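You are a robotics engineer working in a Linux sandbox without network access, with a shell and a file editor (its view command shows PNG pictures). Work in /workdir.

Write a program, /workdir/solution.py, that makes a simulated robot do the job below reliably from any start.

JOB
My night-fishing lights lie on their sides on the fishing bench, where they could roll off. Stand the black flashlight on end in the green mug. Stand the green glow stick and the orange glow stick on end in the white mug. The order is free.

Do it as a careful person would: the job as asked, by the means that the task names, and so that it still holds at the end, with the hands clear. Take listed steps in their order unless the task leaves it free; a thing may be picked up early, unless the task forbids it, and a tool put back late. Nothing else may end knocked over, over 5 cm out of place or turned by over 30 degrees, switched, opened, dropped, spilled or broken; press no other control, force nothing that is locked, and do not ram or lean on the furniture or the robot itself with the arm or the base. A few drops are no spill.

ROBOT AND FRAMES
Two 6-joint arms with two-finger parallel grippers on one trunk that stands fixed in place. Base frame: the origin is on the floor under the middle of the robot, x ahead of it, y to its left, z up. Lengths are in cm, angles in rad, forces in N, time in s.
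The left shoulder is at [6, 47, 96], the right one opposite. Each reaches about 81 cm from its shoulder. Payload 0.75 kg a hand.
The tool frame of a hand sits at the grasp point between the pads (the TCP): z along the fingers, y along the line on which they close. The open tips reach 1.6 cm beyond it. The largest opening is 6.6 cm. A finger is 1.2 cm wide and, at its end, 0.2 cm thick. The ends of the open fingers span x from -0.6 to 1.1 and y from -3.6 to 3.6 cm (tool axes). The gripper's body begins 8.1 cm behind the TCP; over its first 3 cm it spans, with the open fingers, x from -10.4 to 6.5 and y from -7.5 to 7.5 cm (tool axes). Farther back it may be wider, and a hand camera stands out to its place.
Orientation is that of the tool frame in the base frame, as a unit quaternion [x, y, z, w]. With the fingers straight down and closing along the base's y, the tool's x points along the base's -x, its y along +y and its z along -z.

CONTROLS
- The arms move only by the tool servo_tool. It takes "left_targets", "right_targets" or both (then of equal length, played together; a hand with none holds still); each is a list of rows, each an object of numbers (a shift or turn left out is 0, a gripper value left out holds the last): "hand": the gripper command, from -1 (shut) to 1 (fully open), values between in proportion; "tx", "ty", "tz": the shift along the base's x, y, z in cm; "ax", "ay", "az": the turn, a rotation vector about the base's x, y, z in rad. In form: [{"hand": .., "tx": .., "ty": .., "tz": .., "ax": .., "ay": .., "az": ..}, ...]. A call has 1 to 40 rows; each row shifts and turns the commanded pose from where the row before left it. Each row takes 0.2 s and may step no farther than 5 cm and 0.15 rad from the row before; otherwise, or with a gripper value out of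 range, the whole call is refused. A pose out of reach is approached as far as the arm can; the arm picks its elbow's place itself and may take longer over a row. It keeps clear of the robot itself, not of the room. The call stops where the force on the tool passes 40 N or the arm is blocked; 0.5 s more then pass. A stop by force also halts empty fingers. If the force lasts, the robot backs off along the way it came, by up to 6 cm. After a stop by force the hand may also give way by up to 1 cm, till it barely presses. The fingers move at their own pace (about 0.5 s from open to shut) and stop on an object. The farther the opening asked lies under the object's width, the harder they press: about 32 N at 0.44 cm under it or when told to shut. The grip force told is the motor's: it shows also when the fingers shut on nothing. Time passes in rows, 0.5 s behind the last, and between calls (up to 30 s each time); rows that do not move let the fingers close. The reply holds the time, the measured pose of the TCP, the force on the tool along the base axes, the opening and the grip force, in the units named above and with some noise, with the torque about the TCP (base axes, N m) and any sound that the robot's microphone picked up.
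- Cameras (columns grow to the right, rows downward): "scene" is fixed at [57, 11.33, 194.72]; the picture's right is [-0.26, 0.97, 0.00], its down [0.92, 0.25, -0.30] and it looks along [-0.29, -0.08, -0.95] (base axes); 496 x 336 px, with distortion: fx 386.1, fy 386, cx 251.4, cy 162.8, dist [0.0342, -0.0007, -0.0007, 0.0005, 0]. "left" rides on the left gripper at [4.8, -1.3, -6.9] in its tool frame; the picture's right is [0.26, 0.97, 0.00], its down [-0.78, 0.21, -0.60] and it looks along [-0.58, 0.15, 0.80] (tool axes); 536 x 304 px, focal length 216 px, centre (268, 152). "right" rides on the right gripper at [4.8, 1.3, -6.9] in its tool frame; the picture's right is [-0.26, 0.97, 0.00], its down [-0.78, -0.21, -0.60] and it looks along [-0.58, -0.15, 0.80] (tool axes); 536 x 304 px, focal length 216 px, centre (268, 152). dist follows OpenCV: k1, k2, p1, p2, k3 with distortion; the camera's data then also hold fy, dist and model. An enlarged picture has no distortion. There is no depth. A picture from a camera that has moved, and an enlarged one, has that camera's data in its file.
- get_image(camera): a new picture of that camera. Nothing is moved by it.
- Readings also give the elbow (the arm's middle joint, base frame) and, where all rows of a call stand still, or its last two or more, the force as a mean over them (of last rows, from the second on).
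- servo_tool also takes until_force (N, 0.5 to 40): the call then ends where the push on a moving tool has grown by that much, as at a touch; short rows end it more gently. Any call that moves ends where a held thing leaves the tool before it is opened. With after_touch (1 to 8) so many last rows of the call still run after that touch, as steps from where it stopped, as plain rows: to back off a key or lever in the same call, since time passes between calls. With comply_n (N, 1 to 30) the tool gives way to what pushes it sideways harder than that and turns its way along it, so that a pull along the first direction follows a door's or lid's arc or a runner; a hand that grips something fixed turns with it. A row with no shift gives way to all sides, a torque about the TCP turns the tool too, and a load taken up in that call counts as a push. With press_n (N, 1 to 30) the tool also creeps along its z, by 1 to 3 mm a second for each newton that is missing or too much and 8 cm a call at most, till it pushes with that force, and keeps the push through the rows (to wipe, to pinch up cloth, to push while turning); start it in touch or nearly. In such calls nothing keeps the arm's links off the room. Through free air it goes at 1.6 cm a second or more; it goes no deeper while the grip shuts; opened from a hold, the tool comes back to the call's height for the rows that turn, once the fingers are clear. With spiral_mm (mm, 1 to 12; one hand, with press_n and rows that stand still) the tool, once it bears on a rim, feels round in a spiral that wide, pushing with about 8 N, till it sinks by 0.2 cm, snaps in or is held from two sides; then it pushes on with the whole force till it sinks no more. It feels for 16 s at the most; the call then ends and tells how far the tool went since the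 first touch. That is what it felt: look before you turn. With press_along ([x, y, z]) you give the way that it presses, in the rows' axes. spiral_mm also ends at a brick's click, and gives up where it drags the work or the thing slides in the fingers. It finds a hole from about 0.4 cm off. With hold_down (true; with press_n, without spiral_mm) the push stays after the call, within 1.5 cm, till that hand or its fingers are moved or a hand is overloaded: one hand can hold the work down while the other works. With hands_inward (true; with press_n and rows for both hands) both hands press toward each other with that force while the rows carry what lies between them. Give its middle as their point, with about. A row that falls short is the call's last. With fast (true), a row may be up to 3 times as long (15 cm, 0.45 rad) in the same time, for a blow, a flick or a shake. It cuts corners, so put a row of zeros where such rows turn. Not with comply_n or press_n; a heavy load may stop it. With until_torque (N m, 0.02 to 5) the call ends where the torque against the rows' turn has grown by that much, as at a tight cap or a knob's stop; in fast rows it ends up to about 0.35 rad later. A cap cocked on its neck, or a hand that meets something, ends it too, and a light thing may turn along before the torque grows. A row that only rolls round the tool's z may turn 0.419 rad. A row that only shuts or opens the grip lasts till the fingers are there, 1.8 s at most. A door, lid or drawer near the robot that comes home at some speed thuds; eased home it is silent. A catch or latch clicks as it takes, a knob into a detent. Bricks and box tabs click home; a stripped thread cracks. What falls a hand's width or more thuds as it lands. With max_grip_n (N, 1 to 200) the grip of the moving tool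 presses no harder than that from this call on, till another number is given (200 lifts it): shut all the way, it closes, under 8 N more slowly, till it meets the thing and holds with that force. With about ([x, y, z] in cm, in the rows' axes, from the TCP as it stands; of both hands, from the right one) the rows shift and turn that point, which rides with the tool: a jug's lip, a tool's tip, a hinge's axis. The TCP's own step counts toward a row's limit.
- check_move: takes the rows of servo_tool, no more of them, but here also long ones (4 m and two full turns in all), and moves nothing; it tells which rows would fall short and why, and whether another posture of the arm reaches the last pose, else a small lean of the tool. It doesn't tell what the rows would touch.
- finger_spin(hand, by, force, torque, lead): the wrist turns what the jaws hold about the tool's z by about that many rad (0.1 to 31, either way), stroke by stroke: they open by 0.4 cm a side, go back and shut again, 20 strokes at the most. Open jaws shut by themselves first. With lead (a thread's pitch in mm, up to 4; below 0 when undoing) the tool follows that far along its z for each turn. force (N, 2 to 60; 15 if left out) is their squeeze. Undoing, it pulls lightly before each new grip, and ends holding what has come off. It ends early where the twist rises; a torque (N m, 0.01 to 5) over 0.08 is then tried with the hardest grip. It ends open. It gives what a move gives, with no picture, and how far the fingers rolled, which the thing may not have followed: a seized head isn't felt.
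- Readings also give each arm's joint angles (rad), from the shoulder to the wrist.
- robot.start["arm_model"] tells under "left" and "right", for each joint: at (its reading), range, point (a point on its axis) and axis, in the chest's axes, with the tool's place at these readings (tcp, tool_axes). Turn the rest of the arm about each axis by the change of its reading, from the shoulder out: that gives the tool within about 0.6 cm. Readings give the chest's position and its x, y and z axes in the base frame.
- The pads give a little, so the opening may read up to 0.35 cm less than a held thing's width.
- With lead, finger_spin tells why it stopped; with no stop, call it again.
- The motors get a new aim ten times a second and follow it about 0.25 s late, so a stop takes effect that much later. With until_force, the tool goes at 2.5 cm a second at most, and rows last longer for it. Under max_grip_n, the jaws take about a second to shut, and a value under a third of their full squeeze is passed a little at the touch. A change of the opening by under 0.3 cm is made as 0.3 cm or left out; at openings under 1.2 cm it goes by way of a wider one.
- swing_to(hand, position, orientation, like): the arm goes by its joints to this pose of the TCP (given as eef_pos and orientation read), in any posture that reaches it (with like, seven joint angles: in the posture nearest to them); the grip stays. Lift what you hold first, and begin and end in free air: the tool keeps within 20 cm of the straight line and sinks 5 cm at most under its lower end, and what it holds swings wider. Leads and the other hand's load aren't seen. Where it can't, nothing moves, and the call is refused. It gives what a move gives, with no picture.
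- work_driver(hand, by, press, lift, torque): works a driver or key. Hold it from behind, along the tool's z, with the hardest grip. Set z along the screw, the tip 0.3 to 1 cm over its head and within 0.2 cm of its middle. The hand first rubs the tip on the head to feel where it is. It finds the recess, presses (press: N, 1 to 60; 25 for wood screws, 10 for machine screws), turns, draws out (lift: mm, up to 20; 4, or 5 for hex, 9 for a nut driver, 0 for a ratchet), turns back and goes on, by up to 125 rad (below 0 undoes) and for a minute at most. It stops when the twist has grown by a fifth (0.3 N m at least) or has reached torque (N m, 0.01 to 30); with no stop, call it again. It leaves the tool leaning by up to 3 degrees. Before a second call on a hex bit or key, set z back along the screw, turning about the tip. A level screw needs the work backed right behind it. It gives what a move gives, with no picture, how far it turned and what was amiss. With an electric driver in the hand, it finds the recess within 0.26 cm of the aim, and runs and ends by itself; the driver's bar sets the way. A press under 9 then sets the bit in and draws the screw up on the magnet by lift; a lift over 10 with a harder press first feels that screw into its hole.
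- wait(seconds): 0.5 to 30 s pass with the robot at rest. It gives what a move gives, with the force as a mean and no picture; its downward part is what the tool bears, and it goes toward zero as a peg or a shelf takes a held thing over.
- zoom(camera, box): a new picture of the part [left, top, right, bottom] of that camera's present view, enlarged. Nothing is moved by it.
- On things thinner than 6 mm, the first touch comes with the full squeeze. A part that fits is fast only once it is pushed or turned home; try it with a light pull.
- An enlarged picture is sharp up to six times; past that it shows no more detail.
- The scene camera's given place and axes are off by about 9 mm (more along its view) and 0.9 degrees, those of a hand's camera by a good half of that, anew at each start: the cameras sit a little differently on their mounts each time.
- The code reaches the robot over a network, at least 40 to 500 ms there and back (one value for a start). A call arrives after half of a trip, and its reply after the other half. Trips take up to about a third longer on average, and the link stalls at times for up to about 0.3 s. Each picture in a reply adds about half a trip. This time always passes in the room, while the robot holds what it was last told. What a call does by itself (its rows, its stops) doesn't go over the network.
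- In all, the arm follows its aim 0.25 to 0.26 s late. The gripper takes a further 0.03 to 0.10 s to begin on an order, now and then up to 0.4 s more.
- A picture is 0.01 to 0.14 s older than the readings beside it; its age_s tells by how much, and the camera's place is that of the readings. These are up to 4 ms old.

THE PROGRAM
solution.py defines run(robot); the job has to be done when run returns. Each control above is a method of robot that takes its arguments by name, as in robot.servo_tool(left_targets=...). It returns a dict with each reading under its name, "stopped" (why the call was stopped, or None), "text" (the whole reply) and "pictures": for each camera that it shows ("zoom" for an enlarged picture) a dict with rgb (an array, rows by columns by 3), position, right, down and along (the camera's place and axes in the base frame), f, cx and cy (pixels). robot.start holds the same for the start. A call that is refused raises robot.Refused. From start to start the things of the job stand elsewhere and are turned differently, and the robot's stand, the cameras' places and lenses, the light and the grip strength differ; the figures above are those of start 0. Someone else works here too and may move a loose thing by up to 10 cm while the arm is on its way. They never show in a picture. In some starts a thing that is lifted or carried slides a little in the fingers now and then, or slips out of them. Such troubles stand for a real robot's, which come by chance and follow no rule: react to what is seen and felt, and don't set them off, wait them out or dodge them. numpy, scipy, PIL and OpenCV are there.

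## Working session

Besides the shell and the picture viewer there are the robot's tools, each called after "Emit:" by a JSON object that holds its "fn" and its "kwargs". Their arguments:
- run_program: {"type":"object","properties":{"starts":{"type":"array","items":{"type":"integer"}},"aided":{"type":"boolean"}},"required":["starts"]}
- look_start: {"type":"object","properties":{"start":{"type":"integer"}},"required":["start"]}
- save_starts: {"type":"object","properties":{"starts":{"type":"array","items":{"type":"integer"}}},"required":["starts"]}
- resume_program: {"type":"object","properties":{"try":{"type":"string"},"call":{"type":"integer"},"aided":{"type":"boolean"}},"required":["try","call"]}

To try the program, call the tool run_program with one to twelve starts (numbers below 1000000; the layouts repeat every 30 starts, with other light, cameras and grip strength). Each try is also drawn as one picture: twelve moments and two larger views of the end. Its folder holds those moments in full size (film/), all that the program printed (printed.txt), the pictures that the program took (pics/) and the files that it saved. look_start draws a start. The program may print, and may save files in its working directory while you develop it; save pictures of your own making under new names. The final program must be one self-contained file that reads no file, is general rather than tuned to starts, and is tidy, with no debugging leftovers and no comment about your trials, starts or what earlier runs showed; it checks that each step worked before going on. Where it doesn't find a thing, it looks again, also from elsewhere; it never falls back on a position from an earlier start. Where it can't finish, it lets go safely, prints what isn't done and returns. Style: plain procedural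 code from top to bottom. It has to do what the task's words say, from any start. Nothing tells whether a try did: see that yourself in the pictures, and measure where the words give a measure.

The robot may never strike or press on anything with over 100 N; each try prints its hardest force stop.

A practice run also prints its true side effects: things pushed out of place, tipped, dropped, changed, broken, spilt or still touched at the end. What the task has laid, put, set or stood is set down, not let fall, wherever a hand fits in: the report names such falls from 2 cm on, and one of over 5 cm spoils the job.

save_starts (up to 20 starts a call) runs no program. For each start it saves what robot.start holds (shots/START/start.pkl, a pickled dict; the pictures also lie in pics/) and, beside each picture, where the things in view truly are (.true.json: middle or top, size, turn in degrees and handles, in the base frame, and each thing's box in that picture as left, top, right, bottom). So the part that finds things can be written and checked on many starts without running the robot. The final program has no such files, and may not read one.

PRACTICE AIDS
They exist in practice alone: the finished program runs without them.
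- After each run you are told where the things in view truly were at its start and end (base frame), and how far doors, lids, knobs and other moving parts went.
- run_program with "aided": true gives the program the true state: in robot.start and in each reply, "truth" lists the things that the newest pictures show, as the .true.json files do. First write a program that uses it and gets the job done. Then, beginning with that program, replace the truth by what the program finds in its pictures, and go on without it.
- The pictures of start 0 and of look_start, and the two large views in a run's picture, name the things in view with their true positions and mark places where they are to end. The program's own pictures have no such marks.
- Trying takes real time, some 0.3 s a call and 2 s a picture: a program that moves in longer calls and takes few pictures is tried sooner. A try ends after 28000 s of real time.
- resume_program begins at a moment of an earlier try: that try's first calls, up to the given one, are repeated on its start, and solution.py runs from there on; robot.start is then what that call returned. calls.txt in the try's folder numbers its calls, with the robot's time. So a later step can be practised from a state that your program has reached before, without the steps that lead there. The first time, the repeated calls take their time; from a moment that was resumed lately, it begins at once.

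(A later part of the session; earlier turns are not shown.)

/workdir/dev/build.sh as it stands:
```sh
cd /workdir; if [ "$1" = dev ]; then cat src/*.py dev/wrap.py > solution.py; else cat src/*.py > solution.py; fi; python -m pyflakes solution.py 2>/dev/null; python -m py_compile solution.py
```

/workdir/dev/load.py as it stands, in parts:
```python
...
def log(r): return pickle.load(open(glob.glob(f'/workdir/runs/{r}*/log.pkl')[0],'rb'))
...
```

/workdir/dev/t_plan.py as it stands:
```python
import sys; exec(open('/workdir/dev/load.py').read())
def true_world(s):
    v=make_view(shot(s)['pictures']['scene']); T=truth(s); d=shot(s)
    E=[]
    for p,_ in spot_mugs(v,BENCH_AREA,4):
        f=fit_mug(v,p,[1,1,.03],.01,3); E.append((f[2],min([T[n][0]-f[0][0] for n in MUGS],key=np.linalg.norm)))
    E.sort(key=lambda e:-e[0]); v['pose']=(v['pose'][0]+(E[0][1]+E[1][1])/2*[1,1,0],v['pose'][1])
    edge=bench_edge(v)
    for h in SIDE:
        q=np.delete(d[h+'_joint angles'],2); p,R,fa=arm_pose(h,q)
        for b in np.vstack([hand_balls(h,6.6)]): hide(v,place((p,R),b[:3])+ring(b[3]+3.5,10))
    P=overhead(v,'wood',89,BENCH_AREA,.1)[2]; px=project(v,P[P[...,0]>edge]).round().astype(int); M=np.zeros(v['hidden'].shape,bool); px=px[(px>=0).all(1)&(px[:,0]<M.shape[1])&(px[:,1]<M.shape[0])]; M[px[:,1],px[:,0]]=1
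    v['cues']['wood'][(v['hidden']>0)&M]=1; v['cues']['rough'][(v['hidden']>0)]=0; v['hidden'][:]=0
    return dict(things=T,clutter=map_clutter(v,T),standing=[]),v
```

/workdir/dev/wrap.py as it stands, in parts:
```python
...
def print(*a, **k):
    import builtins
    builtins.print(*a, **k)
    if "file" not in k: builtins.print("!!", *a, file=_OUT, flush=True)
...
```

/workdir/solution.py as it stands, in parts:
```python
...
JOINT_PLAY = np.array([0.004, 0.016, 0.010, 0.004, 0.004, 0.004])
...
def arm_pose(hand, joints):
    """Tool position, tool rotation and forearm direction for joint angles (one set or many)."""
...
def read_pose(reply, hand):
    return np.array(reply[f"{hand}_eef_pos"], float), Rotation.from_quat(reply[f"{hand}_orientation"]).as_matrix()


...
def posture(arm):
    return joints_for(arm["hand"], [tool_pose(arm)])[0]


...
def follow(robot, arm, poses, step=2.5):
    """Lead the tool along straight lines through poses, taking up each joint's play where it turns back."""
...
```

```bash
cd /workdir; python3 - <<'E'
exec(open('dev/load.py').read())
L=log('012_start22')
for i in list(range(102,114)):
    n,k,r=L[i]
    if n=='servo_tool':
        h='right' if 'right_targets' in k else 'left'; rows=k[h+'_targets']
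        print(i,h,len(rows),np.sum([[x.get(a,0) for a in('tx','ty','tz')] for x in rows],0),rows[0].get('hand'),r[h+'_eef_pos'],'F',r[h+'_contact_force'],r[h+'_width'],np.array(r[h+'_joint angles'])[[0,1,3,4,5,6]],(r['stopped'] or '')[:260])
E
sed -n '/^\[93\] plan_next/,/^\[116\]/p' runs/012_start22/dev.txt | cut -c1-200
```

```text
102 left 4 [-0.39 -0.39 -3.02] None [52.85, 20.56, 92.54] F [7.8, -1.5, 6.4] 3.99 [ 0.39  0.68  1.03  0.33  1.43 -2.22] 
103 left 2 [-0.21 -0.29 -1.18] None [52.63, 20.33, 91.53] F [3.8, -1.5, 6.9] 3.99 [ 0.4   0.69  1.04  0.34  1.42 -2.23] 
104 left 1 [0.63 0.48 0.19] None [52.83, 20.6, 91.26] F [-24.8, 9.7, -4.0] 3.99 [ 0.39  0.7   1.04  0.34  1.42 -2.22] 
105 left 3 [-0.68 -0.55 -1.22] None [52.54, 20.24, 90.37] F [7.0, -2.1, 6.3] 3.99 [ 0.4   0.7   1.06  0.33  1.4  -2.23] 
106 left 1 [-0.02 -0.06 -0.23] None [52.55, 20.09, 90.28] F [5.5, -1.8, 7.3] 3.99 [ 0.41  0.7   1.06  0.33  1.39 -2.23] 
107 left 3 [ 0.3  -0.04  1.24] None [52.47, 20.07, 90.33] F [-18.3, 8.2, -5.3] 3.99 [ 0.41  0.7   1.06  0.33  1.39 -2.23] 
108 left 1 [0 0 0] -1.0 [52.48, 20.03, 90.47] F [-16.8, 7.9, -0.5] 1.29 [ 0.41  0.7   1.05  0.33  1.4  -2.23] 
109 left 10 [ 0.26  0.11 12.45] None [52.91, 20.1, 103.27] F [-30.9, 12.9, -12.3] 1.29 [ 0.4   0.76  0.52  0.35  1.85 -2.07] 
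111 left 30 [-11.79 -13.16  19.66] None [52.62, 19.25, 102.29] F [-5.0, 2.5, -3.1] 1.29 [ 0.46  0.75  0.55  0.23  1.82 -2.04] stopped in row 4 (left hand): the force on the tool passed its limit at 40 N (the readings are from after the stop); the commanded pose is now the measured one
112 left 28 [-11.39 -12.65  15.94] None [41.6, 5.85, 116.93] F [6.1, -18.3, 0.9] 1.29 [ 1.22  0.44  1.11 -1.34  1.44 -1.65] 
[93] plan_next: orange stick left direct True slant 74 inset 3.0 y [-0.18  0.98  0.  ] score 4.1
[94] set_fingers: 4.0 -> 3.99 at [ 29.69  46.93 116.68] F None play [ 4. 16. 10.  4.  4.  4.]
[95] swing: True [ 53.41  23.57 101.07] q [ 0.33  0.72  0.67  0.35  1.8  -2.14]
[96] fit_light: orange stick [50.03 17.18 88.71] z[-0.79 -0.6  -0.09] q [0.99 0.99]
[98] go_to: True [53.95 22.05 96.91] err [-0.01  0.03 -0.17] 0.4 misses [0.95, 0.18]
[99] fit_light: orange stick [49.82 17.44 88.89] z[-0.79 -0.6  -0.1 ] q [0.97 0.97]
[100] go_to: True [53.29 21.08 93.36] err [-0.13 -0.05 -0.1 ] 0.3 misses [0.17]
[101] fit_light: orange stick [49.32 17.57 89.28] z[-0.82 -0.57  0.01] q [0.73 0.73]
[104] go_to: True [52.7  20.42 91.31] err [ 0.13  0.18 -0.05] 0.4 misses [1.25, 0.25, 0.22]
[107] touch_down: z-nominal [2.8, 2.08, 1.07, 0.8, -0.09, -0.18, -0.13] Fz [-4.0, 6.3, 7.3, -5.3]
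[108] set_fingers: 0.0 -> 1.29 at [52.48 20.03 90.47] F [-18.3, 8.2, -5.3] play [ 2.36 16.   10.    4.74  4.    4.15]
[110] fit_light: orange stick [-3.71  0.04  2.49] z[-0.96  0.01  0.26] q [0.41 0.65]
[110] fit_light: orange stick [-3.17  0.07 -1.36] z[-0.84 -0.   -0.54] q [0.19 0.43]
[110] fit_light: orange stick [-3.43  0.07 -0.95] z[-0.9  -0.   -0.43] q [0.18 0.38]
[110] fit_light: orange stick [-3.7   0.08 -0.06] z[-0.95 -0.   -0.31] q [0.16 0.32]
[110] fit_light: orange stick [-3.92  0.1   0.86] z[-0.98 -0.   -0.2 ] q [0.16 0.27]
[110] fit_light: orange stick [-4.03  0.07  1.35] z[-1.   -0.01 -0.07] q [0.2  0.31]
[110] fit_light: orange stick [-4.03  0.06  1.88] z[-1.   -0.01  0.05] q [0.33 0.52]
[110] fit_light: orange stick [-3.84  0.06  1.36] z[-0.99  0.01  0.11] q [0.34 0.54]
[110] fit_light: orange stick [-3.77  0.08  2.83] z[-0.96  0.01  0.27] q [0.41 0.65]
[110] fit_light: orange stick [-3.51  0.1   3.3 ] z[-0.93  0.01  0.38] q [0.34 0.58]
[110] fit_light: orange stick [-3.13  0.05  3.78] z[-0.87  0.01  0.49] q [0.21 0.36]
[110] fit_light: orange stick [-2.7   0.03  4.17] z[-0.81  0.01  0.58] q [0.18 0.32]
[110] see_held: True tip in light [ 0.19  0.05 -4.11] slant 75
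!!    STOPPED 111 stopped in row 4 (left hand): the force on the tool passed its limit at 40 N (the readings are from after the stop); the commanded pose is now the measured one
[111] swing: False [ 52.62  19.25 102.29] q [ 0.46  0.76  0.54  0.23  1.83 -2.04]
[112] swing: True [ 41.6    5.85 116.93] q [ 1.22  0.44  1.11 -1.34  1.44 -1.65]
[113] fit_light: orange stick [-3.72 -0.01  2.62] z[-0.96  0.    0.27] q [0.41 0.71]
[113] fit_light: orange stick [-3.15  0.08 -1.33] z[-0.84 -0.   -0.55] q [0.2  0.45]
[113] fit_light: orange stick [-3.55  0.08 -0.45] z[-0.9  -0.   -0.44] q [0.21 0.46]
[113] fit_light: orange stick [-3.69  0.06  0.02] z[-0.95  0.   -0.32] q [0.18 0.34]
[113] fit_light: orange stick [-3.92  0.09  0.94] z[-0.98 -0.01 -0.21] q [0.18 0.3 ]
[113] fit_light: orange stick [-3.93  0.07  0.99] z[-1.   -0.   -0.09] q [0.23 0.38]
[113] fit_light: orange stick [-4.06  0.07  1.94] z[-1.   -0.    0.03] q [0.28 0.44]
[113] fit_light: orange stick [-3.93 -0.01  2.47] z[-0.98 -0.01  0.18] q [0.36 0.61]
[113] fit_light: orange stick [-3.73  0.03  2.87] z[-0.96  0.    0.28] q [0.45 0.74]
[113] fit_light: orange stick [-3.56  0.12  3.2 ] z[-0.93  0.02  0.36] q [0.5  0.81]
[113] fit_light: orange stick [-3.23  0.11  3.34] z[-0.89  0.03  0.45] q [0.34 0.57]
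[113] fit_light: orange stick [-2.78  0.04  4.35] z[-0.82  0.01  0.57] q [0.27 0.47]
[113] see_held: True tip in light [ 0.09  0.03 -4.14] slant 74
[113] fit_mug: mug [46.34  1.09 97.56] z[-0.01  0.02  1.  ] q [0.5  0.92]
[113] locate_mug: [46.1   1.53 97.4 ] twist [ 0.3  -0.43  1.38]
[114] swing: True [ 42.38   2.06 117.47] q [ 1.23  0.53  0.95 -1.33  1.37 -1.67]
[115] fit_light: orange stick [-3.73 -0.    2.69] z[-0.97  0.    0.26] q [0.4  0.67]
[115] fit_light: orange stick [-3.26  0.04 -0.76] z[-0.84 -0.01 -0.54] q [0.19 0.45]
[115] fit_light: orange stick [-3.42  0.01 -0.8 ] z[-0.9  -0.01 -0.43] q [0.18 0.4 ]
[115] fit_light: orange stick [-3.57  0.01 -0.36] z[-0.95 -0.01 -0.32] q [0.18 0.38]
[115] fit_light: orange stick [-3.9   0.04  1.06] z[-0.98 -0.01 -0.2 ] q [0.18 0.29]
[115] fit_light: orange stick [-3.9   0.01  1.07] z[-1.   -0.01 -0.08] q [0.22 0.33]
[115] fit_light: orange stick [-4.06  0.02  2.09] z[-1.   -0.01  0.04] q [0.23 0.38]
[115] fit_light: orange stick [-3.9  -0.03  2.54] z[-0.98 -0.02  0.18] q [0.36 0.61]
[115] fit_light: orange stick [-3.74  0.03  2.94] z[-0.96  0.    0.28] q [0.4  0.68]
[115] fit_light: orange stick [-3.56  0.1   3.37] z[-0.93  0.01  0.36] q [0.37 0.6 ]
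[115] fit_light: orange stick [-3.18 -0.01  4.08] z[-0.87  0.    0.49] q [0.34 0.61]
[115] fit_light: orange stick [-2.77 -0.01  4.49] z[-0.82  0.01  0.58] q [0.26 0.47]
[115] see_held: True tip in light [-0.    0.01 -4.17] slant 75
[115] fit_mug_below: mug [46.11  1.38 97.48] z[-0.03 -0.02  1.  ] q [0.38 1.  ]
[116] go_to: True [ 42.4    1.73 109.87] err [ 0.08  0.06 -0.06] 0.5 misses [0.12]
```

```bash
cd /workdir; cat src/*.py > solution.py; cat >> solution.py <<'E'
def run(robot):
    np.set_printoptions(precision=2, suppress=True)
    pose = read_pose(robot.start, "right")
    arm = dict(hand="right", read=pose, width=3.8, twist=np.eye(3), play=JOINT_PLAY, lead=np.zeros(6), held=None)
    q0 = posture(arm); q0[2] = 0.45; q1 = q0 + [0.1, -0.4, 0.75, 0, -0.35, 0]
    for n in (10, 20, 40):
        for goal in (q1, q0):
            for k in range(4):
                q = posture(arm); m = max(2, int(n * abs(goal - q).max() / 0.75))
                ok = follow(robot, arm, list(zip(*arm_pose("right", np.linspace(q, goal, m + 1)[1:])[:2])))
                r = robot.wait(seconds=0.5)
                print(n, ok, posture(arm), np.linalg.norm(r["right_contact_force"]).round(1))
                if ok: break
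E
```

```text
(no output)
```

Emit:
{"fn": "resume_program", "kwargs": {"try": "012_start17", "call": 26, "aided": true}}

```text
start 17: the program ran to its end; ended at 86 s after 22 calls; force stops 6, the hardest at 40 N; side effects: flashlight is still touched; picture: runs/014_start17/film.png
truly, at the start (base frame, cm): flashlight middle [51.9, -33.8, 90.0], turned -6.0 degrees; mug middle [54.6, -9.8, 92.7], turned 113.0 degrees; glow stick middle [45.3, -11.5, 88.7], turned -86.0 degrees; mug middle [48.1, 8.7, 92.7], turned -159.0 degrees; glow stick middle [54.0, 17.4, 88.7], turned -7.0 degrees; morel mushroom middle [52.3, -41.8, 89.3], turned 164.0 degrees; ice maker start button middle [67.1, -21.0, 94.0], slid to -0.0 (shut 0.0, open 0.4); aerator switch middle [54.4, 37.5, 98.5], turned to -0.0 degrees (shut 0.0, open 50.0)
truly, at the end (base frame, cm): flashlight middle [58.9, -27.0, 103.9], turned -115.0 degrees; mug middle [54.6, -9.8, 92.7], turned 113.0 degrees; glow stick middle [45.3, -11.5, 88.7], turned -86.0 degrees; mug middle [48.1, 8.7, 92.7], turned -159.0 degrees; glow stick middle [54.0, 17.4, 88.7], turned -7.0 degrees; ice maker start button middle [67.1, -21.0, 94.0], slid to -0.0 (shut 0.0, open 0.4); ice maker lid middle [77.7, -14.8, 109.4], turned to -0.0 degrees (shut 0.0, open 100.0); ice maker middle [78.0, -14.8, 98.2], turned -90.0 degrees; morel mushroom middle [52.3, -41.8, 89.3], turned 164.0 degrees; morel mushroom middle [52.2, -46.9, 89.3], turned 172.0 degrees; aerator switch middle [54.4, 37.5, 98.5], turned to -0.0 degrees (shut 0.0, open 50.0); camp cabinet top drawer middle [60.4, -9.0, 73.6], slid to 0.0 (shut 0.0, open 39.2); minnow pail middle [68.1, 37.0, 96.0], turned -90.0 degrees
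truly, parts that move: ice maker start button slides from 0 (shut) to 4 (open) mm: -0 at the start, -0 to -0 on the way, -0 at the end; aerator switch turns from 0 (shut) to 50 (open) degrees: -0 at the start, -0 to -0 on the way, -0 at the end; dehydrator door turns from 0 (shut) to 120 (open) degrees: 0 at the start, 0 to 0 on the way, 0 at the end; ice maker lid turns from 0 (shut) to 100 (open) degrees: -0 at the start, -0 to -0 on the way, -0 at the end; camp cabinet top drawer slides from 0 (shut) to 392 (open) mm: 0 at the start, 0 to 0 on the way, 0 at the end; camp cabinet third drawer slides from 0 (shut) to 392 (open) mm: 0 at the start, 0 to 0 on the way, 0 at the end
10 True [0.3  0.35 1.2  0.52 1.36 2.25] 26.1
10 True [0.19 0.71 0.5  0.53 1.69 2.23] 35.1
20 False [0.21 0.68 0.59 0.52 1.65 2.23] 33.6
20 False [0.22 0.66 0.65 0.52 1.62 2.24] 34.3
20 True [0.3  0.36 1.2  0.52 1.36 2.24] 25.9
20 True [0.19 0.72 0.48 0.52 1.7  2.24] 27.6
40 False [0.21 0.71 0.54 0.52 1.67 2.24] 10.1
40 False [0.22 0.7  0.58 0.51 1.65 2.24] 28.9
40 False [0.22 0.7  0.63 0.51 1.63 2.24] 3.3
40 False [0.23 0.68 0.68 0.51 1.61 2.24] 0.9
40 True [0.2  0.76 0.41 0.53 1.72 2.26] 31.9
```

```bash
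cd /workdir; sh dev/build.sh dev; python3 - <<'E'
exec(open('dev/load.py').read())
R=[]
for d in sorted(glob.glob('runs/01[012]_*')):
    L=pickle.load(open(d+'/log.pkl','rb')); X=[]
    for n,k,r in L:
        if n=='servo_tool':
            h='right' if 'right_targets' in k else 'left'
            X.append((r[h+'_joint angles'][3],np.linalg.norm(r[h+'_contact_force'])))
    X=np.array(X); print(d[5:],[round(X[(X[:,0]>=a)&(X[:,0]<b),1].max(initial=0)) for a,b in zip((0,.5,.6,.7,.8,.9,1.,1.2,1.5),(.5,.6,.7,.8,.9,1.,1.2,1.5,3))],[int(((X[:,0]>=a)&(X[:,0]<b)).sum()) for a,b in ((0,.6),(.6,.8),(.8,1),(1,3))])
E
grep -h "swing: True" runs/01[12]_*/dev.txt | wc -l
```

```text
010_start11 [0, 0, 35, 32, 29, 33, 26, 25, 19] [0, 3, 4, 88]
010_start27 [3, 0, 0, 35, 32, 29, 31, 26, 21] [1, 1, 8, 85]
010_start4 [0, 33, 35, 34, 25, 22, 26, 33, 21] [7, 16, 11, 192]
010_start6 [32, 32, 23, 35, 0, 32, 24, 24, 33] [3, 5, 4, 98]
010_start7 [8, 10, 0, 33, 31, 26, 6, 24, 20] [2, 5, 5, 73]
010_start9 [0, 0, 26, 19, 0, 0, 24, 23, 22] [0, 4, 0, 149]
011_start13 [10, 0, 0, 34, 31, 28, 25, 21, 16] [1, 1, 7, 77]
011_start14 [0, 33, 0, 30, 0, 23, 26, 21, 21] [1, 2, 2, 109]
011_start15 [0, 0, 0, 29, 26, 0, 0, 21, 19] [0, 1, 1, 52]
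011_start16 [5, 31, 0, 28, 32, 26, 26, 16, 15] [2, 6, 6, 51]
011_start4 [0, 0, 0, 0, 28, 28, 26, 26, 20] [0, 0, 4, 102]
011_start6 [0, 35, 0, 0, 33, 29, 26, 23, 36] [1, 0, 6, 97]
012_start15 [0, 0, 0, 0, 29, 24, 26, 25, 29] [0, 0, 4, 112]
012_start16 [0, 31, 7, 29, 30, 26, 26, 20, 18] [2, 5, 11, 90]
012_start17 [33, 38, 36, 0, 35, 24, 31, 26, 20] [13, 3, 11, 114]
012_start18 [15, 32, 28, 32, 31, 28, 24, 26, 20] [4, 4, 12, 154]
012_start20 [34, 35, 35, 36, 32, 29, 28, 25, 21] [10, 23, 37, 415]
012_start21 [23, 29, 35, 5, 35, 32, 29, 24, 18] [2, 2, 6, 93]
012_start22 [0, 36, 36, 29, 35, 30, 31, 24, 16] [2, 3, 7, 72]
012_start24 [34, 0, 36, 33, 31, 0, 29, 23, 19] [1, 14, 3, 166]
556
```

```bash
cd /workdir; sed -n '/^\[138\] plan_next/,$p' runs/012_start17/dev.txt | grep -v "fit_light.*q \[0.[0-2]" | cut -c1-260 | head -60; python3 - <<'E'
exec(open('dev/load.py').read())
L=log('012_start17')
for i in range(152,260):
    if i<len(L) and 'truth' in L[i][2] and L[i][0]=='get_image': print(i,L[i][1],[(t['centre'],t['yaw'],t['tilt']) for t in L[i][2]['truth'] if t['name']=='glow stick'])
E
```

```text
[138] plan_next: orange stick left direct True slant 60 inset 1.8 y [0.18 0.98 0.  ] score 3.6
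[139] set_fingers: 4.0 -> 4.0 at [ 29.6   47.33 116.65] F None play [ 4. 16. 10.  4.  4.  4.]
[140] swing: True [ 40.69  20.94 100.73] q [ 0.72 -0.04  1.88 -0.23  0.8   0.77]
[141] fit_light: orange stick [51.93 18.36 89.26] z[ 0.99 -0.08 -0.13] q [0.96 0.96]
[142] go_to: True [42.86 20.42 97.15] err [ 0.15  0.16 -0.03] 0.3 misses [0.22]
[143] fit_light: orange stick [52.42 18.59 89.11] z[ 0.99 -0.07 -0.12] q [0.93 0.93]
[144] go_to: True [45.28 19.83 93.53] err [ 0.02 -0.07  0.11] 0.2 misses [0.13]
[145] fit_light: orange stick [53.   18.66 88.84] z[ 0.99 -0.06 -0.1 ] q [1. 1.]
[146] go_to: True [46.87 19.43 91.36] err [ 0.04 -0.03 -0.06] 0.2 misses [0.07]
[149] touch_down: z-nominal [6.53, 3.05, 0.71, 0.04, -0.25, -0.33] Fz [2.1, 1.9, 6.2, -1.1]
[150] set_fingers: 0.0 -> 1.25 at [47.16 19.19 90.56] F [-1.2, 3.2, -1.1] play [ 2.89 16.    7.74  4.    4.    4.  ]
[152] fit_light: orange stick [-5.53  0.02  5.4 ] z[-0.88 -0.01  0.47] q [0.32 0.72]
[152] see_held: True tip in light [-0.62  0.08 -6.93] slant 62
[153] swing: True [ 50.76  20.74 120.18] q [0.41 0.62 0.2  0.35 1.9  2.42]
[154] fit_light: orange stick [-5.5  -0.04  5.52] z[-0.88 -0.01  0.48] q [0.32 0.72]
[154] fit_light: orange stick [-5.49  0.01  5.77] z[-0.87 -0.01  0.49] q [0.32 0.72]
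[154] fit_light: orange stick [-5.16  0.1   5.92] z[-0.83  0.01  0.55] q [0.42 0.92]
[154] see_held: True tip in light [-0.56  0.1  -6.94] slant 56
[154] fit_mug: mug [48.51  8.71 97.88] z[0.04 0.01 1.  ] q [0.52 0.52]
[154] fit_mug: mug [48.49  8.68 97.84] z[0.04 0.01 1.  ] q [0.53 0.53]
[154] fit_mug: mug [37.78 -1.51 97.49] z[ 0. -0.  1.] q [0.01 0.01]
[154] fit_mug: mug [38.38 15.91 97.4 ] z[-0.01 -0.01  1.  ] q [0.05 0.07]
[154] locate_mug: [49.35  8.84 97.69] twist [1.96 0.23 1.05]
[155] swing: True [ 46.31  10.68 120.1 ] q [0.57 0.13 1.24 0.58 0.94 2.37]
[156] fit_light: orange stick [-4.26  0.08  5.53] z[-0.76  0.02  0.65] q [0.3  0.71]
[156] see_held: True tip in light [-0.54  0.1  -6.93] slant 56
[156] fit_mug_below: mug [49.16  9.02 97.69] z[-0.    0.01  1.  ] q [0.19 0.69]
[158] go_to: True [ 46.04  10.92 113.39] err [-0.2   0.05 -0.07] 0.3 misses [0.26, 0.22]
[159] fit_light: orange stick [-5.19  0.11  5.85] z[-0.84  0.01  0.55] q [0.35 0.79]
[159] fit_light: orange stick [-5.19  0.11  5.85] z[-0.84  0.01  0.55] q [0.35 0.79]
[159] see_held: True tip in light [-0.54  0.15 -6.92] slant 57
[159] fit_mug_below: mug [49.4   8.94 97.68] z[-0.01  0.    1.  ] q [0.1  0.62]
!! The white mug doesn't show below the orange stick.
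[159] lower_into_mug: False
[161] swing: True [ 47.33  19.82 121.11] q [0.45 0.4  0.55 0.35 1.78 2.47]
[162] fit_light: orange stick [-5.15  0.1   5.91] z[-0.83  0.01  0.56] q [0.43 0.97]
[162] see_held: True tip in light [-0.52  0.16 -6.93] slant 56
[162] fit_mug: mug [49.45  8.87 97.86] z[0.02 0.01 1.  ] q [0.56 0.56]
[162] fit_mug: mug [49.48  8.82 97.73] z[0.02 0.01 1.  ] q [0.55 0.55]
[162] fit_mug: mug [37.64 -2.21 97.6 ] z[0.   0.01 1.  ] q [0.04 0.04]
[162] fit_mug: mug [38.65 12.92 97.42] z[-0.01 -0.01  1.  ] q [0.04 0.06]
[162] locate_mug: [49.8   9.07 97.8 ] twist [2.82 0.02 1.53]
!!    STOPPED 163 stopped in row 15 (left hand): the held thing left the tool; the commanded pose is now the measured one
[163] swing: False [ 47.3   11.02 120.22] q [0.47 0.3  0.99 0.8  1.26 2.1 ]
!! The orange stick is not in the fingers.
[164] swing: True [ 29.55  47.09 117.02] q [-0.02 -0.32  1.53  0.02  1.97 -0.03]
[169] survey: {'green mug': ([ 54.49, -11.33,  97.5 ]), 'white mug': ([48.89,  9.29, 97.5 ]), 'flashlight': ([ 53.75, -11.84,  93.54]), 'green stick': ([50.69,  9.47, 95.58])}['flashlight', 'green stick']
[170] swing: True [ 44.4  -34.76 107.95] q [ 0.31  0.18  1.27 -0.    1.73  0.31]
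[172] swing: True [ 29.76 -46.9  116.68] q [-0.01 -0.36  1.57  0.01  1.9  -0.  ]
[174] swing: True [ 44.32 -14.65 107.44] q [ 0.71  0.66  0.51 -0.02  2.    0.7 ]
[176] swing: True [ 29.56 -46.75 116.86] q [ 0.   -0.36  1.57  0.01  1.91  0.  ]
[178] swing: True [ 41.47  11.55 106.4 ] q [ 0.86  0.42  0.99 -0.2   1.59  0.84]
[179] fit_light: orange stick [58.64 31.13 88.7 ] z[-0.47  0.88  0.  ] q [0. 0.]
[179] fit_light: orange stick [59.71 50.87 88.84] z[0.86 0.5  0.01] q [0.33 0.33]
[179] fit_light: orange stick [57.06 38.73 88.71] z[ 0.03  1.   -0.  ] q [0. 0.]
[180] swing: True [ 29.53  46.64 116.62] q [ 0.01 -0.36  1.58  0.01  1.91  0.01]
[182] swing: True [ 44.49  29.84 108.37] q [0.42 0.24 1.18 0.   1.74 0.42]
[184] swing: True [ 29.76  46.85 116.47] q [ 0.   -0.35  1.57  0.    1.91  0.01]
[186] swing: True [ 40.74   8.78 106.28] q [ 0.91  0.49  0.88 -0.21  1.63  0.88]
[187] fit_mug: mug [48.73  9.72 97.32] z[-0.    0.03  1.  ] q [0.62 0.9 ]
152 {'camera': 'left'} [([51.0, 9.2, 95.7], 133.0, 90), ([54.7, 17.8, 101.4], -4.0, 20)]
154 {'camera': 'left'} [([51.0, 9.2, 95.7], 133.0, 90), ([51.3, 22.1, 112.7], 94.0, 61)]
156 {'camera': 'left'} [([51.0, 9.2, 95.7], 133.0, 90), ([47.4, 8.5, 112.3], 29.0, 87)]
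159 {'camera': 'left'} [([51.0, 9.2, 95.7], 133.0, 90), ([46.8, 8.9, 105.5], 29.0, 87)]
162 {'camera': 'left'} [([51.0, 9.2, 95.7], 133.0, 90), ([47.2, 21.0, 113.5], 106.0, 64)]
165 {'camera': 'scene'} [([50.2, 11.4, 95.5], 123.0, 112), ([50.8, 8.9, 95.0], 153.0, 79)]
171 {'camera': 'right'} [([50.2, 11.4, 95.5], 123.0, 112), ([50.8, 8.9, 95.0], 153.0, 79)]
173 {'camera': 'scene'} [([50.2, 11.4, 95.5], 123.0, 112), ([50.8, 8.9, 95.0], 153.0, 79)]
175 {'camera': 'right'} [([50.2, 11.4, 95.5], 123.0, 112), ([50.8, 8.9, 95.0], 153.0, 79)]
177 {'camera': 'scene'} [([50.2, 11.4, 95.5], 123.0, 112), ([50.8, 8.9, 95.0], 153.0, 79)]
179 {'camera': 'left'} [([50.2, 11.4, 95.5], 123.0, 112), ([50.8, 8.9, 95.0], 153.0, 79)]
181 {'camera': 'scene'} [([50.2, 11.4, 95.5], 123.0, 112), ([50.8, 8.9, 95.0], 153.0, 79)]
183 {'camera': 'left'} [([50.2, 11.4, 95.5], 123.0, 112), ([50.8, 8.9, 95.0], 153.0, 79)]
185 {'camera': 'scene'} [([50.2, 11.4, 95.5], 123.0, 112), ([50.8, 8.9, 95.0], 153.0, 79)]
187 {'camera': 'left'} [([50.2, 11.4, 95.5], 123.0, 112), ([50.8, 8.9, 95.0], 153.0, 79)]
189 {'camera': 'scene'} [([50.2, 11.4, 95.5], 123.0, 112), ([50.8, 8.9, 95.0], 153.0, 79)]
196 {'camera': 'right'} [([50.2, 11.4, 95.5], 123.0, 112), ([50.8, 8.9, 95.0], 153.0, 79)]
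198 {'camera': 'scene'} [([50.2, 11.4, 95.5], 123.0, 112), ([50.8, 8.9, 95.0], 153.0, 79)]
200 {'camera': 'right'} [([50.2, 11.4, 95.5], 123.0, 112), ([50.8, 8.9, 95.0], 153.0, 79)]
202 {'camera': 'scene'} [([50.2, 11.4, 95.5], 123.0, 112), ([50.8, 8.9, 95.0], 153.0, 79)]
204 {'camera': 'left'} [([50.2, 11.4, 95.5], 123.0, 112), ([50.8, 8.9, 95.0], 153.0, 79)]
206 {'camera': 'scene'} [([50.2, 11.4, 95.5], 123.0, 112), ([50.8, 8.9, 95.0], 153.0, 79)]
208 {'camera': 'left'} [([50.2, 11.4, 95.5], 123.0, 112), ([50.8, 8.9, 95.0], 153.0, 79)]
210 {'camera': 'scene'} [([50.2, 11.4, 95.5], 123.0, 112), ([50.8, 8.9, 95.0], 153.0, 79)]
212 {'camera': 'left'} [([50.2, 11.4, 95.5], 123.0, 112), ([50.8, 8.9, 95.0], 153.0, 79)]
214 {'camera': 'scene'} [([50.2, 11.4, 95.5], 123.0, 112), ([50.8, 8.9, 95.0], 153.0, 79)]
220 {'camera': 'right'} [([50.2, 11.4, 95.5], 123.0, 112), ([50.8, 8.9, 95.0], 153.0, 79)]
222 {'camera': 'scene'} [([50.2, 11.4, 95.5], 123.0, 112), ([50.8, 8.9, 95.0], 153.0, 79)]
224 {'camera': 'right'} [([50.2, 11.4, 95.5], 123.0, 112), ([50.8, 8.9, 95.0], 153.0, 79)]
228 {'camera': 'scene'} [([50.2, 11.4, 95.5], 123.0, 112), ([50.8, 8.9, 95.0], 153.0, 79)]
230 {'camera': 'left'} [([50.2, 11.4, 95.5], 123.0, 112), ([50.8, 8.9, 95.0], 153.0, 79)]
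232 {'camera': 'scene'} [([50.2, 11.4, 95.5], 123.0, 112), ([50.8, 8.9, 95.0], 153.0, 79)]
234 {'camera': 'left'} [([50.2, 11.4, 95.5], 123.0, 112), ([50.8, 8.9, 95.0], 153.0, 79)]
236 {'camera': 'scene'} [([50.2, 11.4, 95.5], 123.0, 112), ([50.8, 8.9, 95.0], 153.0, 79)]
238 {'camera': 'left'} [([50.2, 11.4, 95.5], 123.0, 112), ([50.8, 8.9, 95.0], 153.0, 79)]
```

```bash
cd /workdir; cat > dev/t_slip.py <<'E'
"""per pick: touch-down lag, width, in-hand pose history"""
import sys,re,glob
for d in sorted(glob.glob(f'/workdir/runs/{sys.argv[1]}')):
    print(d[14:])
    for blk in re.split(r'(?=\[\d+\] plan_next)',open(d+'/dev.txt').read())[1:]:
        m=re.match(r'\[(\d+)\] plan_next: (\w+).*? (left|right) direct (\w+) slant (\d+) inset ([\d.]+)',blk)
        t=re.search(r'touch_down: z-nominal \[([^\]]*)\]',blk); w=re.search(r'set_fingers: 0.0 -> ([\d.]+)',blk)
        if not w: continue
        H=[(round(float(a.split()[0]),1),round(float(a.split()[2]),1),int(s)) for a,s in re.findall(r'see_held: \w+ tip in light \[([^\]]*)\] slant (\d+)',blk)]
        H2=[h for k,h in enumerate(H) if k==0 or abs(h[0]-H[k-1][0])>.25 or abs(h[1]-H[k-1][1])>.4 or abs(h[2]-H[k-1][2])>5]
        print('  ',m[1],m[2][:5],m[3][0],m[5],m[6],'td',t[1].split(', ')[-3:],'w',w[1],H2[:5],'LEFT' if 'left the tool' in blk else '','EMPTY' if 'not in the fingers' in blk else '')
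E
python3 dev/t_slip.py '01[012]_*' | tr -d "'"
```

```text
010_start11
   11 flash r 52 1.8 td [-0.01, -0.13, -0.13] w 3.75 [(0.8, -3.2, 49)]  
   74 green r 67 3.0 td [0.92, 0.44, 0.43] w 1.45 [(0.4, -3.9, 67)]  
   115 orang l 80 3.0 td [0.73, 0.38, 0.61] w 1.31 [(0.0, -3.8, 81)]  
010_start27
   11 orang l 60 3.0 td [0.26, 0.24, 0.27] w 1.44 [(0.5, -4.2, 59), (0.1, -4.2, 60)]  
   53 flash r 47 1.8 td [0.06, -0.22, -0.43] w 3.82 [(1.0, -3.2, 46)]  
   96 green r 80 4.0 td [0.34, 0.35, 0.35] w 1.4 [(0.7, -3.1, 79), (0.0, -3.1, 44)]  
010_start4
   25 orang l 60 3.0 td [0.21, 0.19, 0.24] w 1.44 [(0.3, -3.9, 59)]  
   63 flash r 57 1.8 td [-0.0, -0.31, -0.33] w 3.62 [(0.9, -3.1, 57)] LEFT EMPTY
   85 green r 60 3.0 td [0.96, 0.43, 0.45] w 1.4 [(0.1, -4.2, 60)]  
   152 flash r 62 1.8 td [0.06, -0.18, -0.18] w 3.74 [(0.6, -3.2, 62)]  
010_start6
   27 green r 60 3.0 td [0.81, 0.63, 0.62] w 1.46 [(0.2, -3.7, 59)]  
   74 orang l 80 4.0 td [-0.17, -0.19, -0.17] w 1.26 [(0.4, -2.9, 82)]  
   108 orang l 60 3.0 td [0.07, 0.07, 0.11] w 1.46 [(0.3, -3.9, 60)] LEFT EMPTY
   128 orang l 60 3.0 td [-0.01, -0.02, 0.0] w 1.46 [(0.4, -4.1, 61)]  
010_start7
   11 orang l 60 3.0 td [0.16, 0.05, 0.05] w 1.46 [(0.3, -3.9, 60)]  
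   51 flash r 52 1.8 td [-0.03, -0.28, -0.29] w 3.77 [(0.8, -3.3, 51)]  
   93 green l 60 4.0 td [0.69, 0.49, 0.49] w 1.46 [(0.2, -2.8, 59)]  
010_start9
   11 flash r 52 1.8 td [-0.01, -0.53, -0.62] w 3.78 [(1.3, -2.2, 48)]  
   65 orang l 60 3.0 td [0.86, 0.61, 0.62] w 1.46 [(0.3, -4.0, 57)]  
   101 flash r 57 1.8 td [0.12, -0.29, -0.44] w 3.65 [(0.8, -3.1, 59)]  
   166 green l 60 3.0 td [0.33, 0.3, 0.31] w 1.4 [(0.0, -4.2, 60)]  
011_start13
   21 flash r 57 1.8 td [-0.1, -0.32, -0.33] w 3.77 [(1.2, -3.2, 51)]  
   66 orang l 67 3.0 td [0.03, -0.31, -0.32] w 1.45 [(0.4, -4.3, 67)]  
   105 green l 60 3.0 td [0.25, 0.21, 0.26] w 1.43 [(0.0, -4.1, 60)]  
011_start14
   11 orang l 60 3.0 td [0.09, -0.2, -0.23] w 1.43 [(-0.4, -4.7, 61)]  
   55 green l 60 3.0 td [0.06, -0.05, -0.04] w 1.33 [(-0.4, -4.7, 61)]  
   113 flash r 47 1.8 td [-0.01, -0.37, -0.37] w 3.8 [(1.2, -3.1, 45)]  
011_start15
   11 orang l 60 3.0 td [-0.02, -0.25, -0.31] w 1.44 [(0.3, -4.1, 60)]  
   51 flash r 57 1.8 td [0.0, -0.32, -0.36] w 3.89 [(0.9, -3.0, 57)]  
011_start16
   12 flash r 52 1.8 td [-0.05, -0.27, -0.25] w 3.91 [(0.8, -3.4, 51)]  
   55 green l 53 3.0 td [0.02, 0.0, 0.01] w 1.46 [(0.4, -4.2, 51)]  
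011_start4
   11 flash r 52 1.8 td [0.01, -0.19, -0.21] w 3.9 [(0.8, -3.3, 51)]  
   55 orang l 60 3.0 td [0.01, -0.37, -0.43] w 1.44 [(0.6, -4.3, 59), (-0.1, -5.1, 60)]  
   96 green r 60 3.0 td [0.15, 0.14, 0.31] w 1.26 [] LEFT EMPTY
   117 green r 74 3.0 td [-0.06, -0.24, -0.16] w 1.28 [(0.2, -4.2, 76)]  
011_start6
   11 flash r 52 1.8 td [-0.05, -0.24, -0.33] w 3.77 [(0.5, -4.0, 38), (0.3, -2.7, 19)]  
   82 green r 67 3.0 td [0.92, 0.43, 0.31] w 1.46 [(0.1, -3.9, 63)]  
   123 orang l 80 3.0 td [-0.02, -0.28, -0.33] w 1.29 [(0.2, -4.0, 81), (-0.4, -4.2, 77)]  
012_start15
   11 orang l 60 3.0 td [0.13, -0.2, -0.17] w 1.44 [(0.1, -4.1, 60)]  
   54 orang l 67 3.0 td [-0.06, -0.26, -0.32] w 1.44 [(0.4, -4.8, 64)]  
   91 green r 74 3.0 td [0.06, -0.12, -0.13] w 1.44 [(0.5, -4.1, 72)]  
   138 flash r 52 1.8 td [-0.0, -0.14, -0.18] w 3.85 [(0.6, -3.2, 52)]  
012_start16
   12 flash r 52 1.8 td [-0.07, -0.3, -0.31] w 3.91 [(0.6, -3.2, 52)]  
   70 green r 74 3.0 td [0.29, 0.09, 0.01] w 1.43 [(0.3, -3.9, 74), (-0.1, -3.9, 74)]  
   115 orang l 80 4.0 td [0.1, -0.06, -0.2] w 0.0 []  EMPTY
   138 orang l 53 3.0 td [0.21, -0.21, -0.27] w 1.28 [(0.2, -4.3, 52)]  
012_start17
   11 flash r 52 1.8 td [-0.03, -0.36, -0.53] w 3.81 [(0.6, -3.2, 52), (1.2, -3.4, 47)]  
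   58 green r 67 3.0 td [0.93, 0.49, 0.49] w 1.41 [(0.2, -3.8, 68), (-0.1, -3.8, 68)]  
   94 green r 74 3.0 td [0.1, -0.14, -0.2] w 1.45 [(0.5, -4.2, 75), (0.1, -4.2, 75)]  
   138 orang l 60 1.8 td [0.04, -0.25, -0.33] w 1.25 [(-0.6, -6.9, 62), (-0.6, -6.9, 56)] LEFT EMPTY
012_start18
   33 orang l 60 3.0 td [-0.0, -0.34, -0.42] w 1.44 [(-0.1, -5.0, 61)]  
   79 flash l 52 1.8 td [-0.1, -0.27, -0.44] w 3.74 [(0.6, -3.2, 52), (1.2, -3.7, 51)]  
   114 flash r 52 1.8 td [-0.0, -0.16, -0.24] w 3.64 [(0.6, -3.2, 52)]  
   284 green l 80 3.0 td [0.08, -0.15, -0.16] w 0.0 []  EMPTY
012_start20
   27 orang l 60 3.0 td [0.15, -0.3, -0.42] w 1.46 [] LEFT EMPTY
   47 orang l 60 3.0 td [-0.04, -0.07, -0.16] w 1.45 [(-0.2, -4.8, 46)]  
   104 orang l 53 3.0 td [0.01, -0.15, 0.02] w 1.38 [(-0.0, -4.1, 55)]  
   158 orang l 74 3.0 td [0.02, -0.12, -0.15] w 0.03 []  EMPTY
   181 orang l 67 3.0 td [-0.17, -0.44, -0.46] w 1.45 [] LEFT EMPTY
   220 green l 60 3.0 td [0.02, -0.14, -0.24] w 1.43 [(0.1, -4.3, 61)]  
   293 flash r 52 1.8 td [0.04, -0.13, -0.01] w 3.91 [(0.6, -3.2, 52)]  
   355 green l 67 3.0 td [0.01, -0.39, -0.43] w 1.46 [(-0.0, -4.6, 60)]  
   428 green l 80 3.0 td [-0.02, -0.27, -0.35] w 1.45 [(0.4, -4.2, 81)]  
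   503 green l 60 3.0 td [0.26, -0.12, -0.12] w 1.45 [(0.1, -4.8, 60), (-0.0, -4.6, 53)]  
   578 green l 74 3.0 td [0.21, 0.21, 0.22] w 1.43 [(-0.3, -5.6, 75)]  
   634 green l 67 3.0 td [0.15, -0.15, -0.17] w 1.45 [(0.3, -4.2, 68)]  
   714 green l 80 3.0 td [-0.41, -0.69, -0.55] w 1.46 [(0.4, -4.0, 80), (0.3, -4.0, 80)]  
012_start21
   11 green r 60 3.0 td [-0.04, -0.17, -0.16] w 1.45 [(0.5, -4.3, 59)]  
   54 flash r 52 1.8 td [-0.1, -0.29, -0.35] w 3.78 [] LEFT EMPTY
   78 flash r 62 1.8 td [0.01, -0.05, -0.18] w 3.62 [(0.6, -3.2, 62)]  
   119 orang l 60 3.0 td [-0.02, -0.32, -0.45] w 1.28 [(0.2, -4.2, 60)]  
012_start22
   11 flash r 52 1.8 td [0.04, -0.4, -0.37] w 3.91 [(0.6, -3.2, 52), (0.9, -3.2, 52)]  
   51 green r 60 3.0 td [0.03, -0.06, -0.06] w 1.44 [(0.3, -4.2, 57)]  
   93 orang l 74 3.0 td [-0.09, -0.18, -0.13] w 1.29 [(0.2, -4.1, 75)]  
012_start24
   12 flash r 52 1.8 td [-0.01, -0.3, -0.34] w 3.78 [(0.6, -3.2, 52)]  
   59 green l 67 3.0 td [0.08, -0.16, -0.25] w 1.41 [(-0.2, -4.9, 67)]  
   104 orang l 67 3.0 td [0.0, -0.27, -0.31] w 1.02 [] LEFT EMPTY
   148 orang l 80 3.0 td [0.21, -0.07, -0.11] w 0.0 []  EMPTY
   207 orang l 60 3.0 td [0.12, -0.14, -0.16] w 1.28 [] LEFT EMPTY
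   265 orang l 60 3.0 td [-0.02, -0.29, -0.33] w 1.47 [(-0.0, -4.9, 59)]  
```

```bash
cd /workdir; cat dev/ed.py; cat dev/mc.py; cp -r src dev/src_012
```

```text
def sub(path,*pairs):
    s=open(path).read()
    for a,b in pairs:
        assert a in s,(path,a)
        s=s.replace(a,b)
    open(path,'w').write(s)
def between(path,a,b,new):
    s=open(path).read(); i=s.index(a); j=s.index(b,i) if b else len(s)
    open(path,'w').write(s[:i]+new+s[j:])
A,B,C,D,E,F=['/workdir/src/'+n+'.py' for n in ('a_head','b_vision','c_plan','d_motion','e_survey','f_job')]
"""mc.py N: planner coverage after random displacements; failures -> dev/mc_fail.pkl"""
import os; os.environ['OMP_NUM_THREADS']=os.environ['OPENBLAS_NUM_THREADS']='1'
exec(open('/workdir/dev/t_plan.py').read().split("HOME=")[0]); import copy, multiprocessing as mp
cv2.setNumThreads(1)
if not os.path.exists('/workdir/dev/mc_worlds.pkl'): pickle.dump([dict(true_world(s)[0],tried=[]) for s in range(30)],open('/workdir/dev/mc_worlds.pkl','wb'))
WORLDS=pickle.load(open('/workdir/dev/mc_worlds.pkl','rb'))
def put(W,n):
    off,down=stand_spot(W,n); W['things'][n]=upright(W['things'][LIGHTS[n]['mug']][0]+off-8.8*UP,down,n); W['standing'].append(n)
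def make(k):
    rng=np.random.default_rng(k); W=copy.deepcopy(WORLDS[k%30]); W['slack']=0.; n=list(LIGHTS)[k//30%3]; what=LIGHTS[n]['mug'] if rng.random()<.3 else n
    for o in LIGHTS:
        if o!=n and rng.random()<.5: put(W,o)
    sh=rng.normal(0,1.3,3)*[1,1,0]+[.7,0,0]; W['things']={t:(p[0]+sh,p[1]) for t,p in W['things'].items()}; c=W['clutter']; c.update(eye=c['eye']+sh,origin=c['origin']+sh,edge=c['edge']+sh[0])
    p,R=W['things'][what]
    for _ in range(200):
        q=(p+level(rng.uniform(0,6.283))*rng.uniform(5.5,8.5),turn(UP*rng.uniform(-.35,.35))@R)
        if what==n: pts=light_balls(n,q)[:,:3]; r=LIGHTS[n]['radius']
        else: pts=place(q,np.vstack([ring(3.9,16)-8.5*UP,[[7.6,0,-5]]])); r=0
        if gap_to_things(W,pts,[what]+W['standing']).min()>r+.2 and pts[:,0].min()>W['clutter']['edge']+1: break
    if what==n: W['things'][n]=q
    else: carry_along(W,what,q[0]); W['things'][what]=q
    return W,n,what
def solve(W,n):
    o=[]
    for _ in range(4):
        p=plan_next(dict(W,standing=W['standing'],things=W['things'])) if 0 else None
        keep=dict(LIGHTS)
        p=only(W,n)
        if p is None:
            rest=[m for m in LIGHTS if m!=n and m not in W['standing']]
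            if not rest: return False,o
            for m in rest: put(W,m)
            o.append('later'); continue
        o.append(f"{'D' if p['direct'] else 'R'}{p['hand'][0]}{np.degrees(p['slant']):.0f}/{p.get('opening',0)}/{p.get('leeway',0)}")
        if p['direct']: return True,o
        held=(n,inverse(p['grip'])); tool=next(plan_lays(W,p['hand'],held,W['things'][n][0]),None)
        if tool is None: return False,o+['nolay']
        W['things'][n]=laid_level(chain(tool,held[1]))
    return False,o
def only(W,n):
    global plan_direct,plan_relay
    a,b=plan_direct,plan_relay
    plan_direct=lambda w,m,*x: a(w,m,*x) if m==n else None; plan_relay=lambda w,m,*x: b(w,m,*x) if m==n else None
    try: return plan_next(W)
    finally: plan_direct,plan_relay=a,b
def job(k):
    W,n,what=make(k); t=time.time(); ok,o=solve(W,n); return k,ok,n,what,o,round(time.time()-t,1)
if __name__=='__main__':
    ks=range(int(sys.argv[1])) if ',' not in sys.argv[1] else [int(x) for x in sys.argv[1].split(',') if x]
    with mp.Pool(2) as P: R=P.map(job,ks,1)
    print('ok',sum(r[1] for r in R),'of',len(R),'direct at once',sum(r[1] and len(r[4])==1 for r in R),'max time',max(r[5] for r in R))
    for r in R:
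        if not r[1] or len(sys.argv)>2: print(r)
    print(','.join(str(r[0]) for r in R if not r[1])); print('indirect',','.join(str(r[0]) for r in R if r[1] and len(r[4])>1))
```

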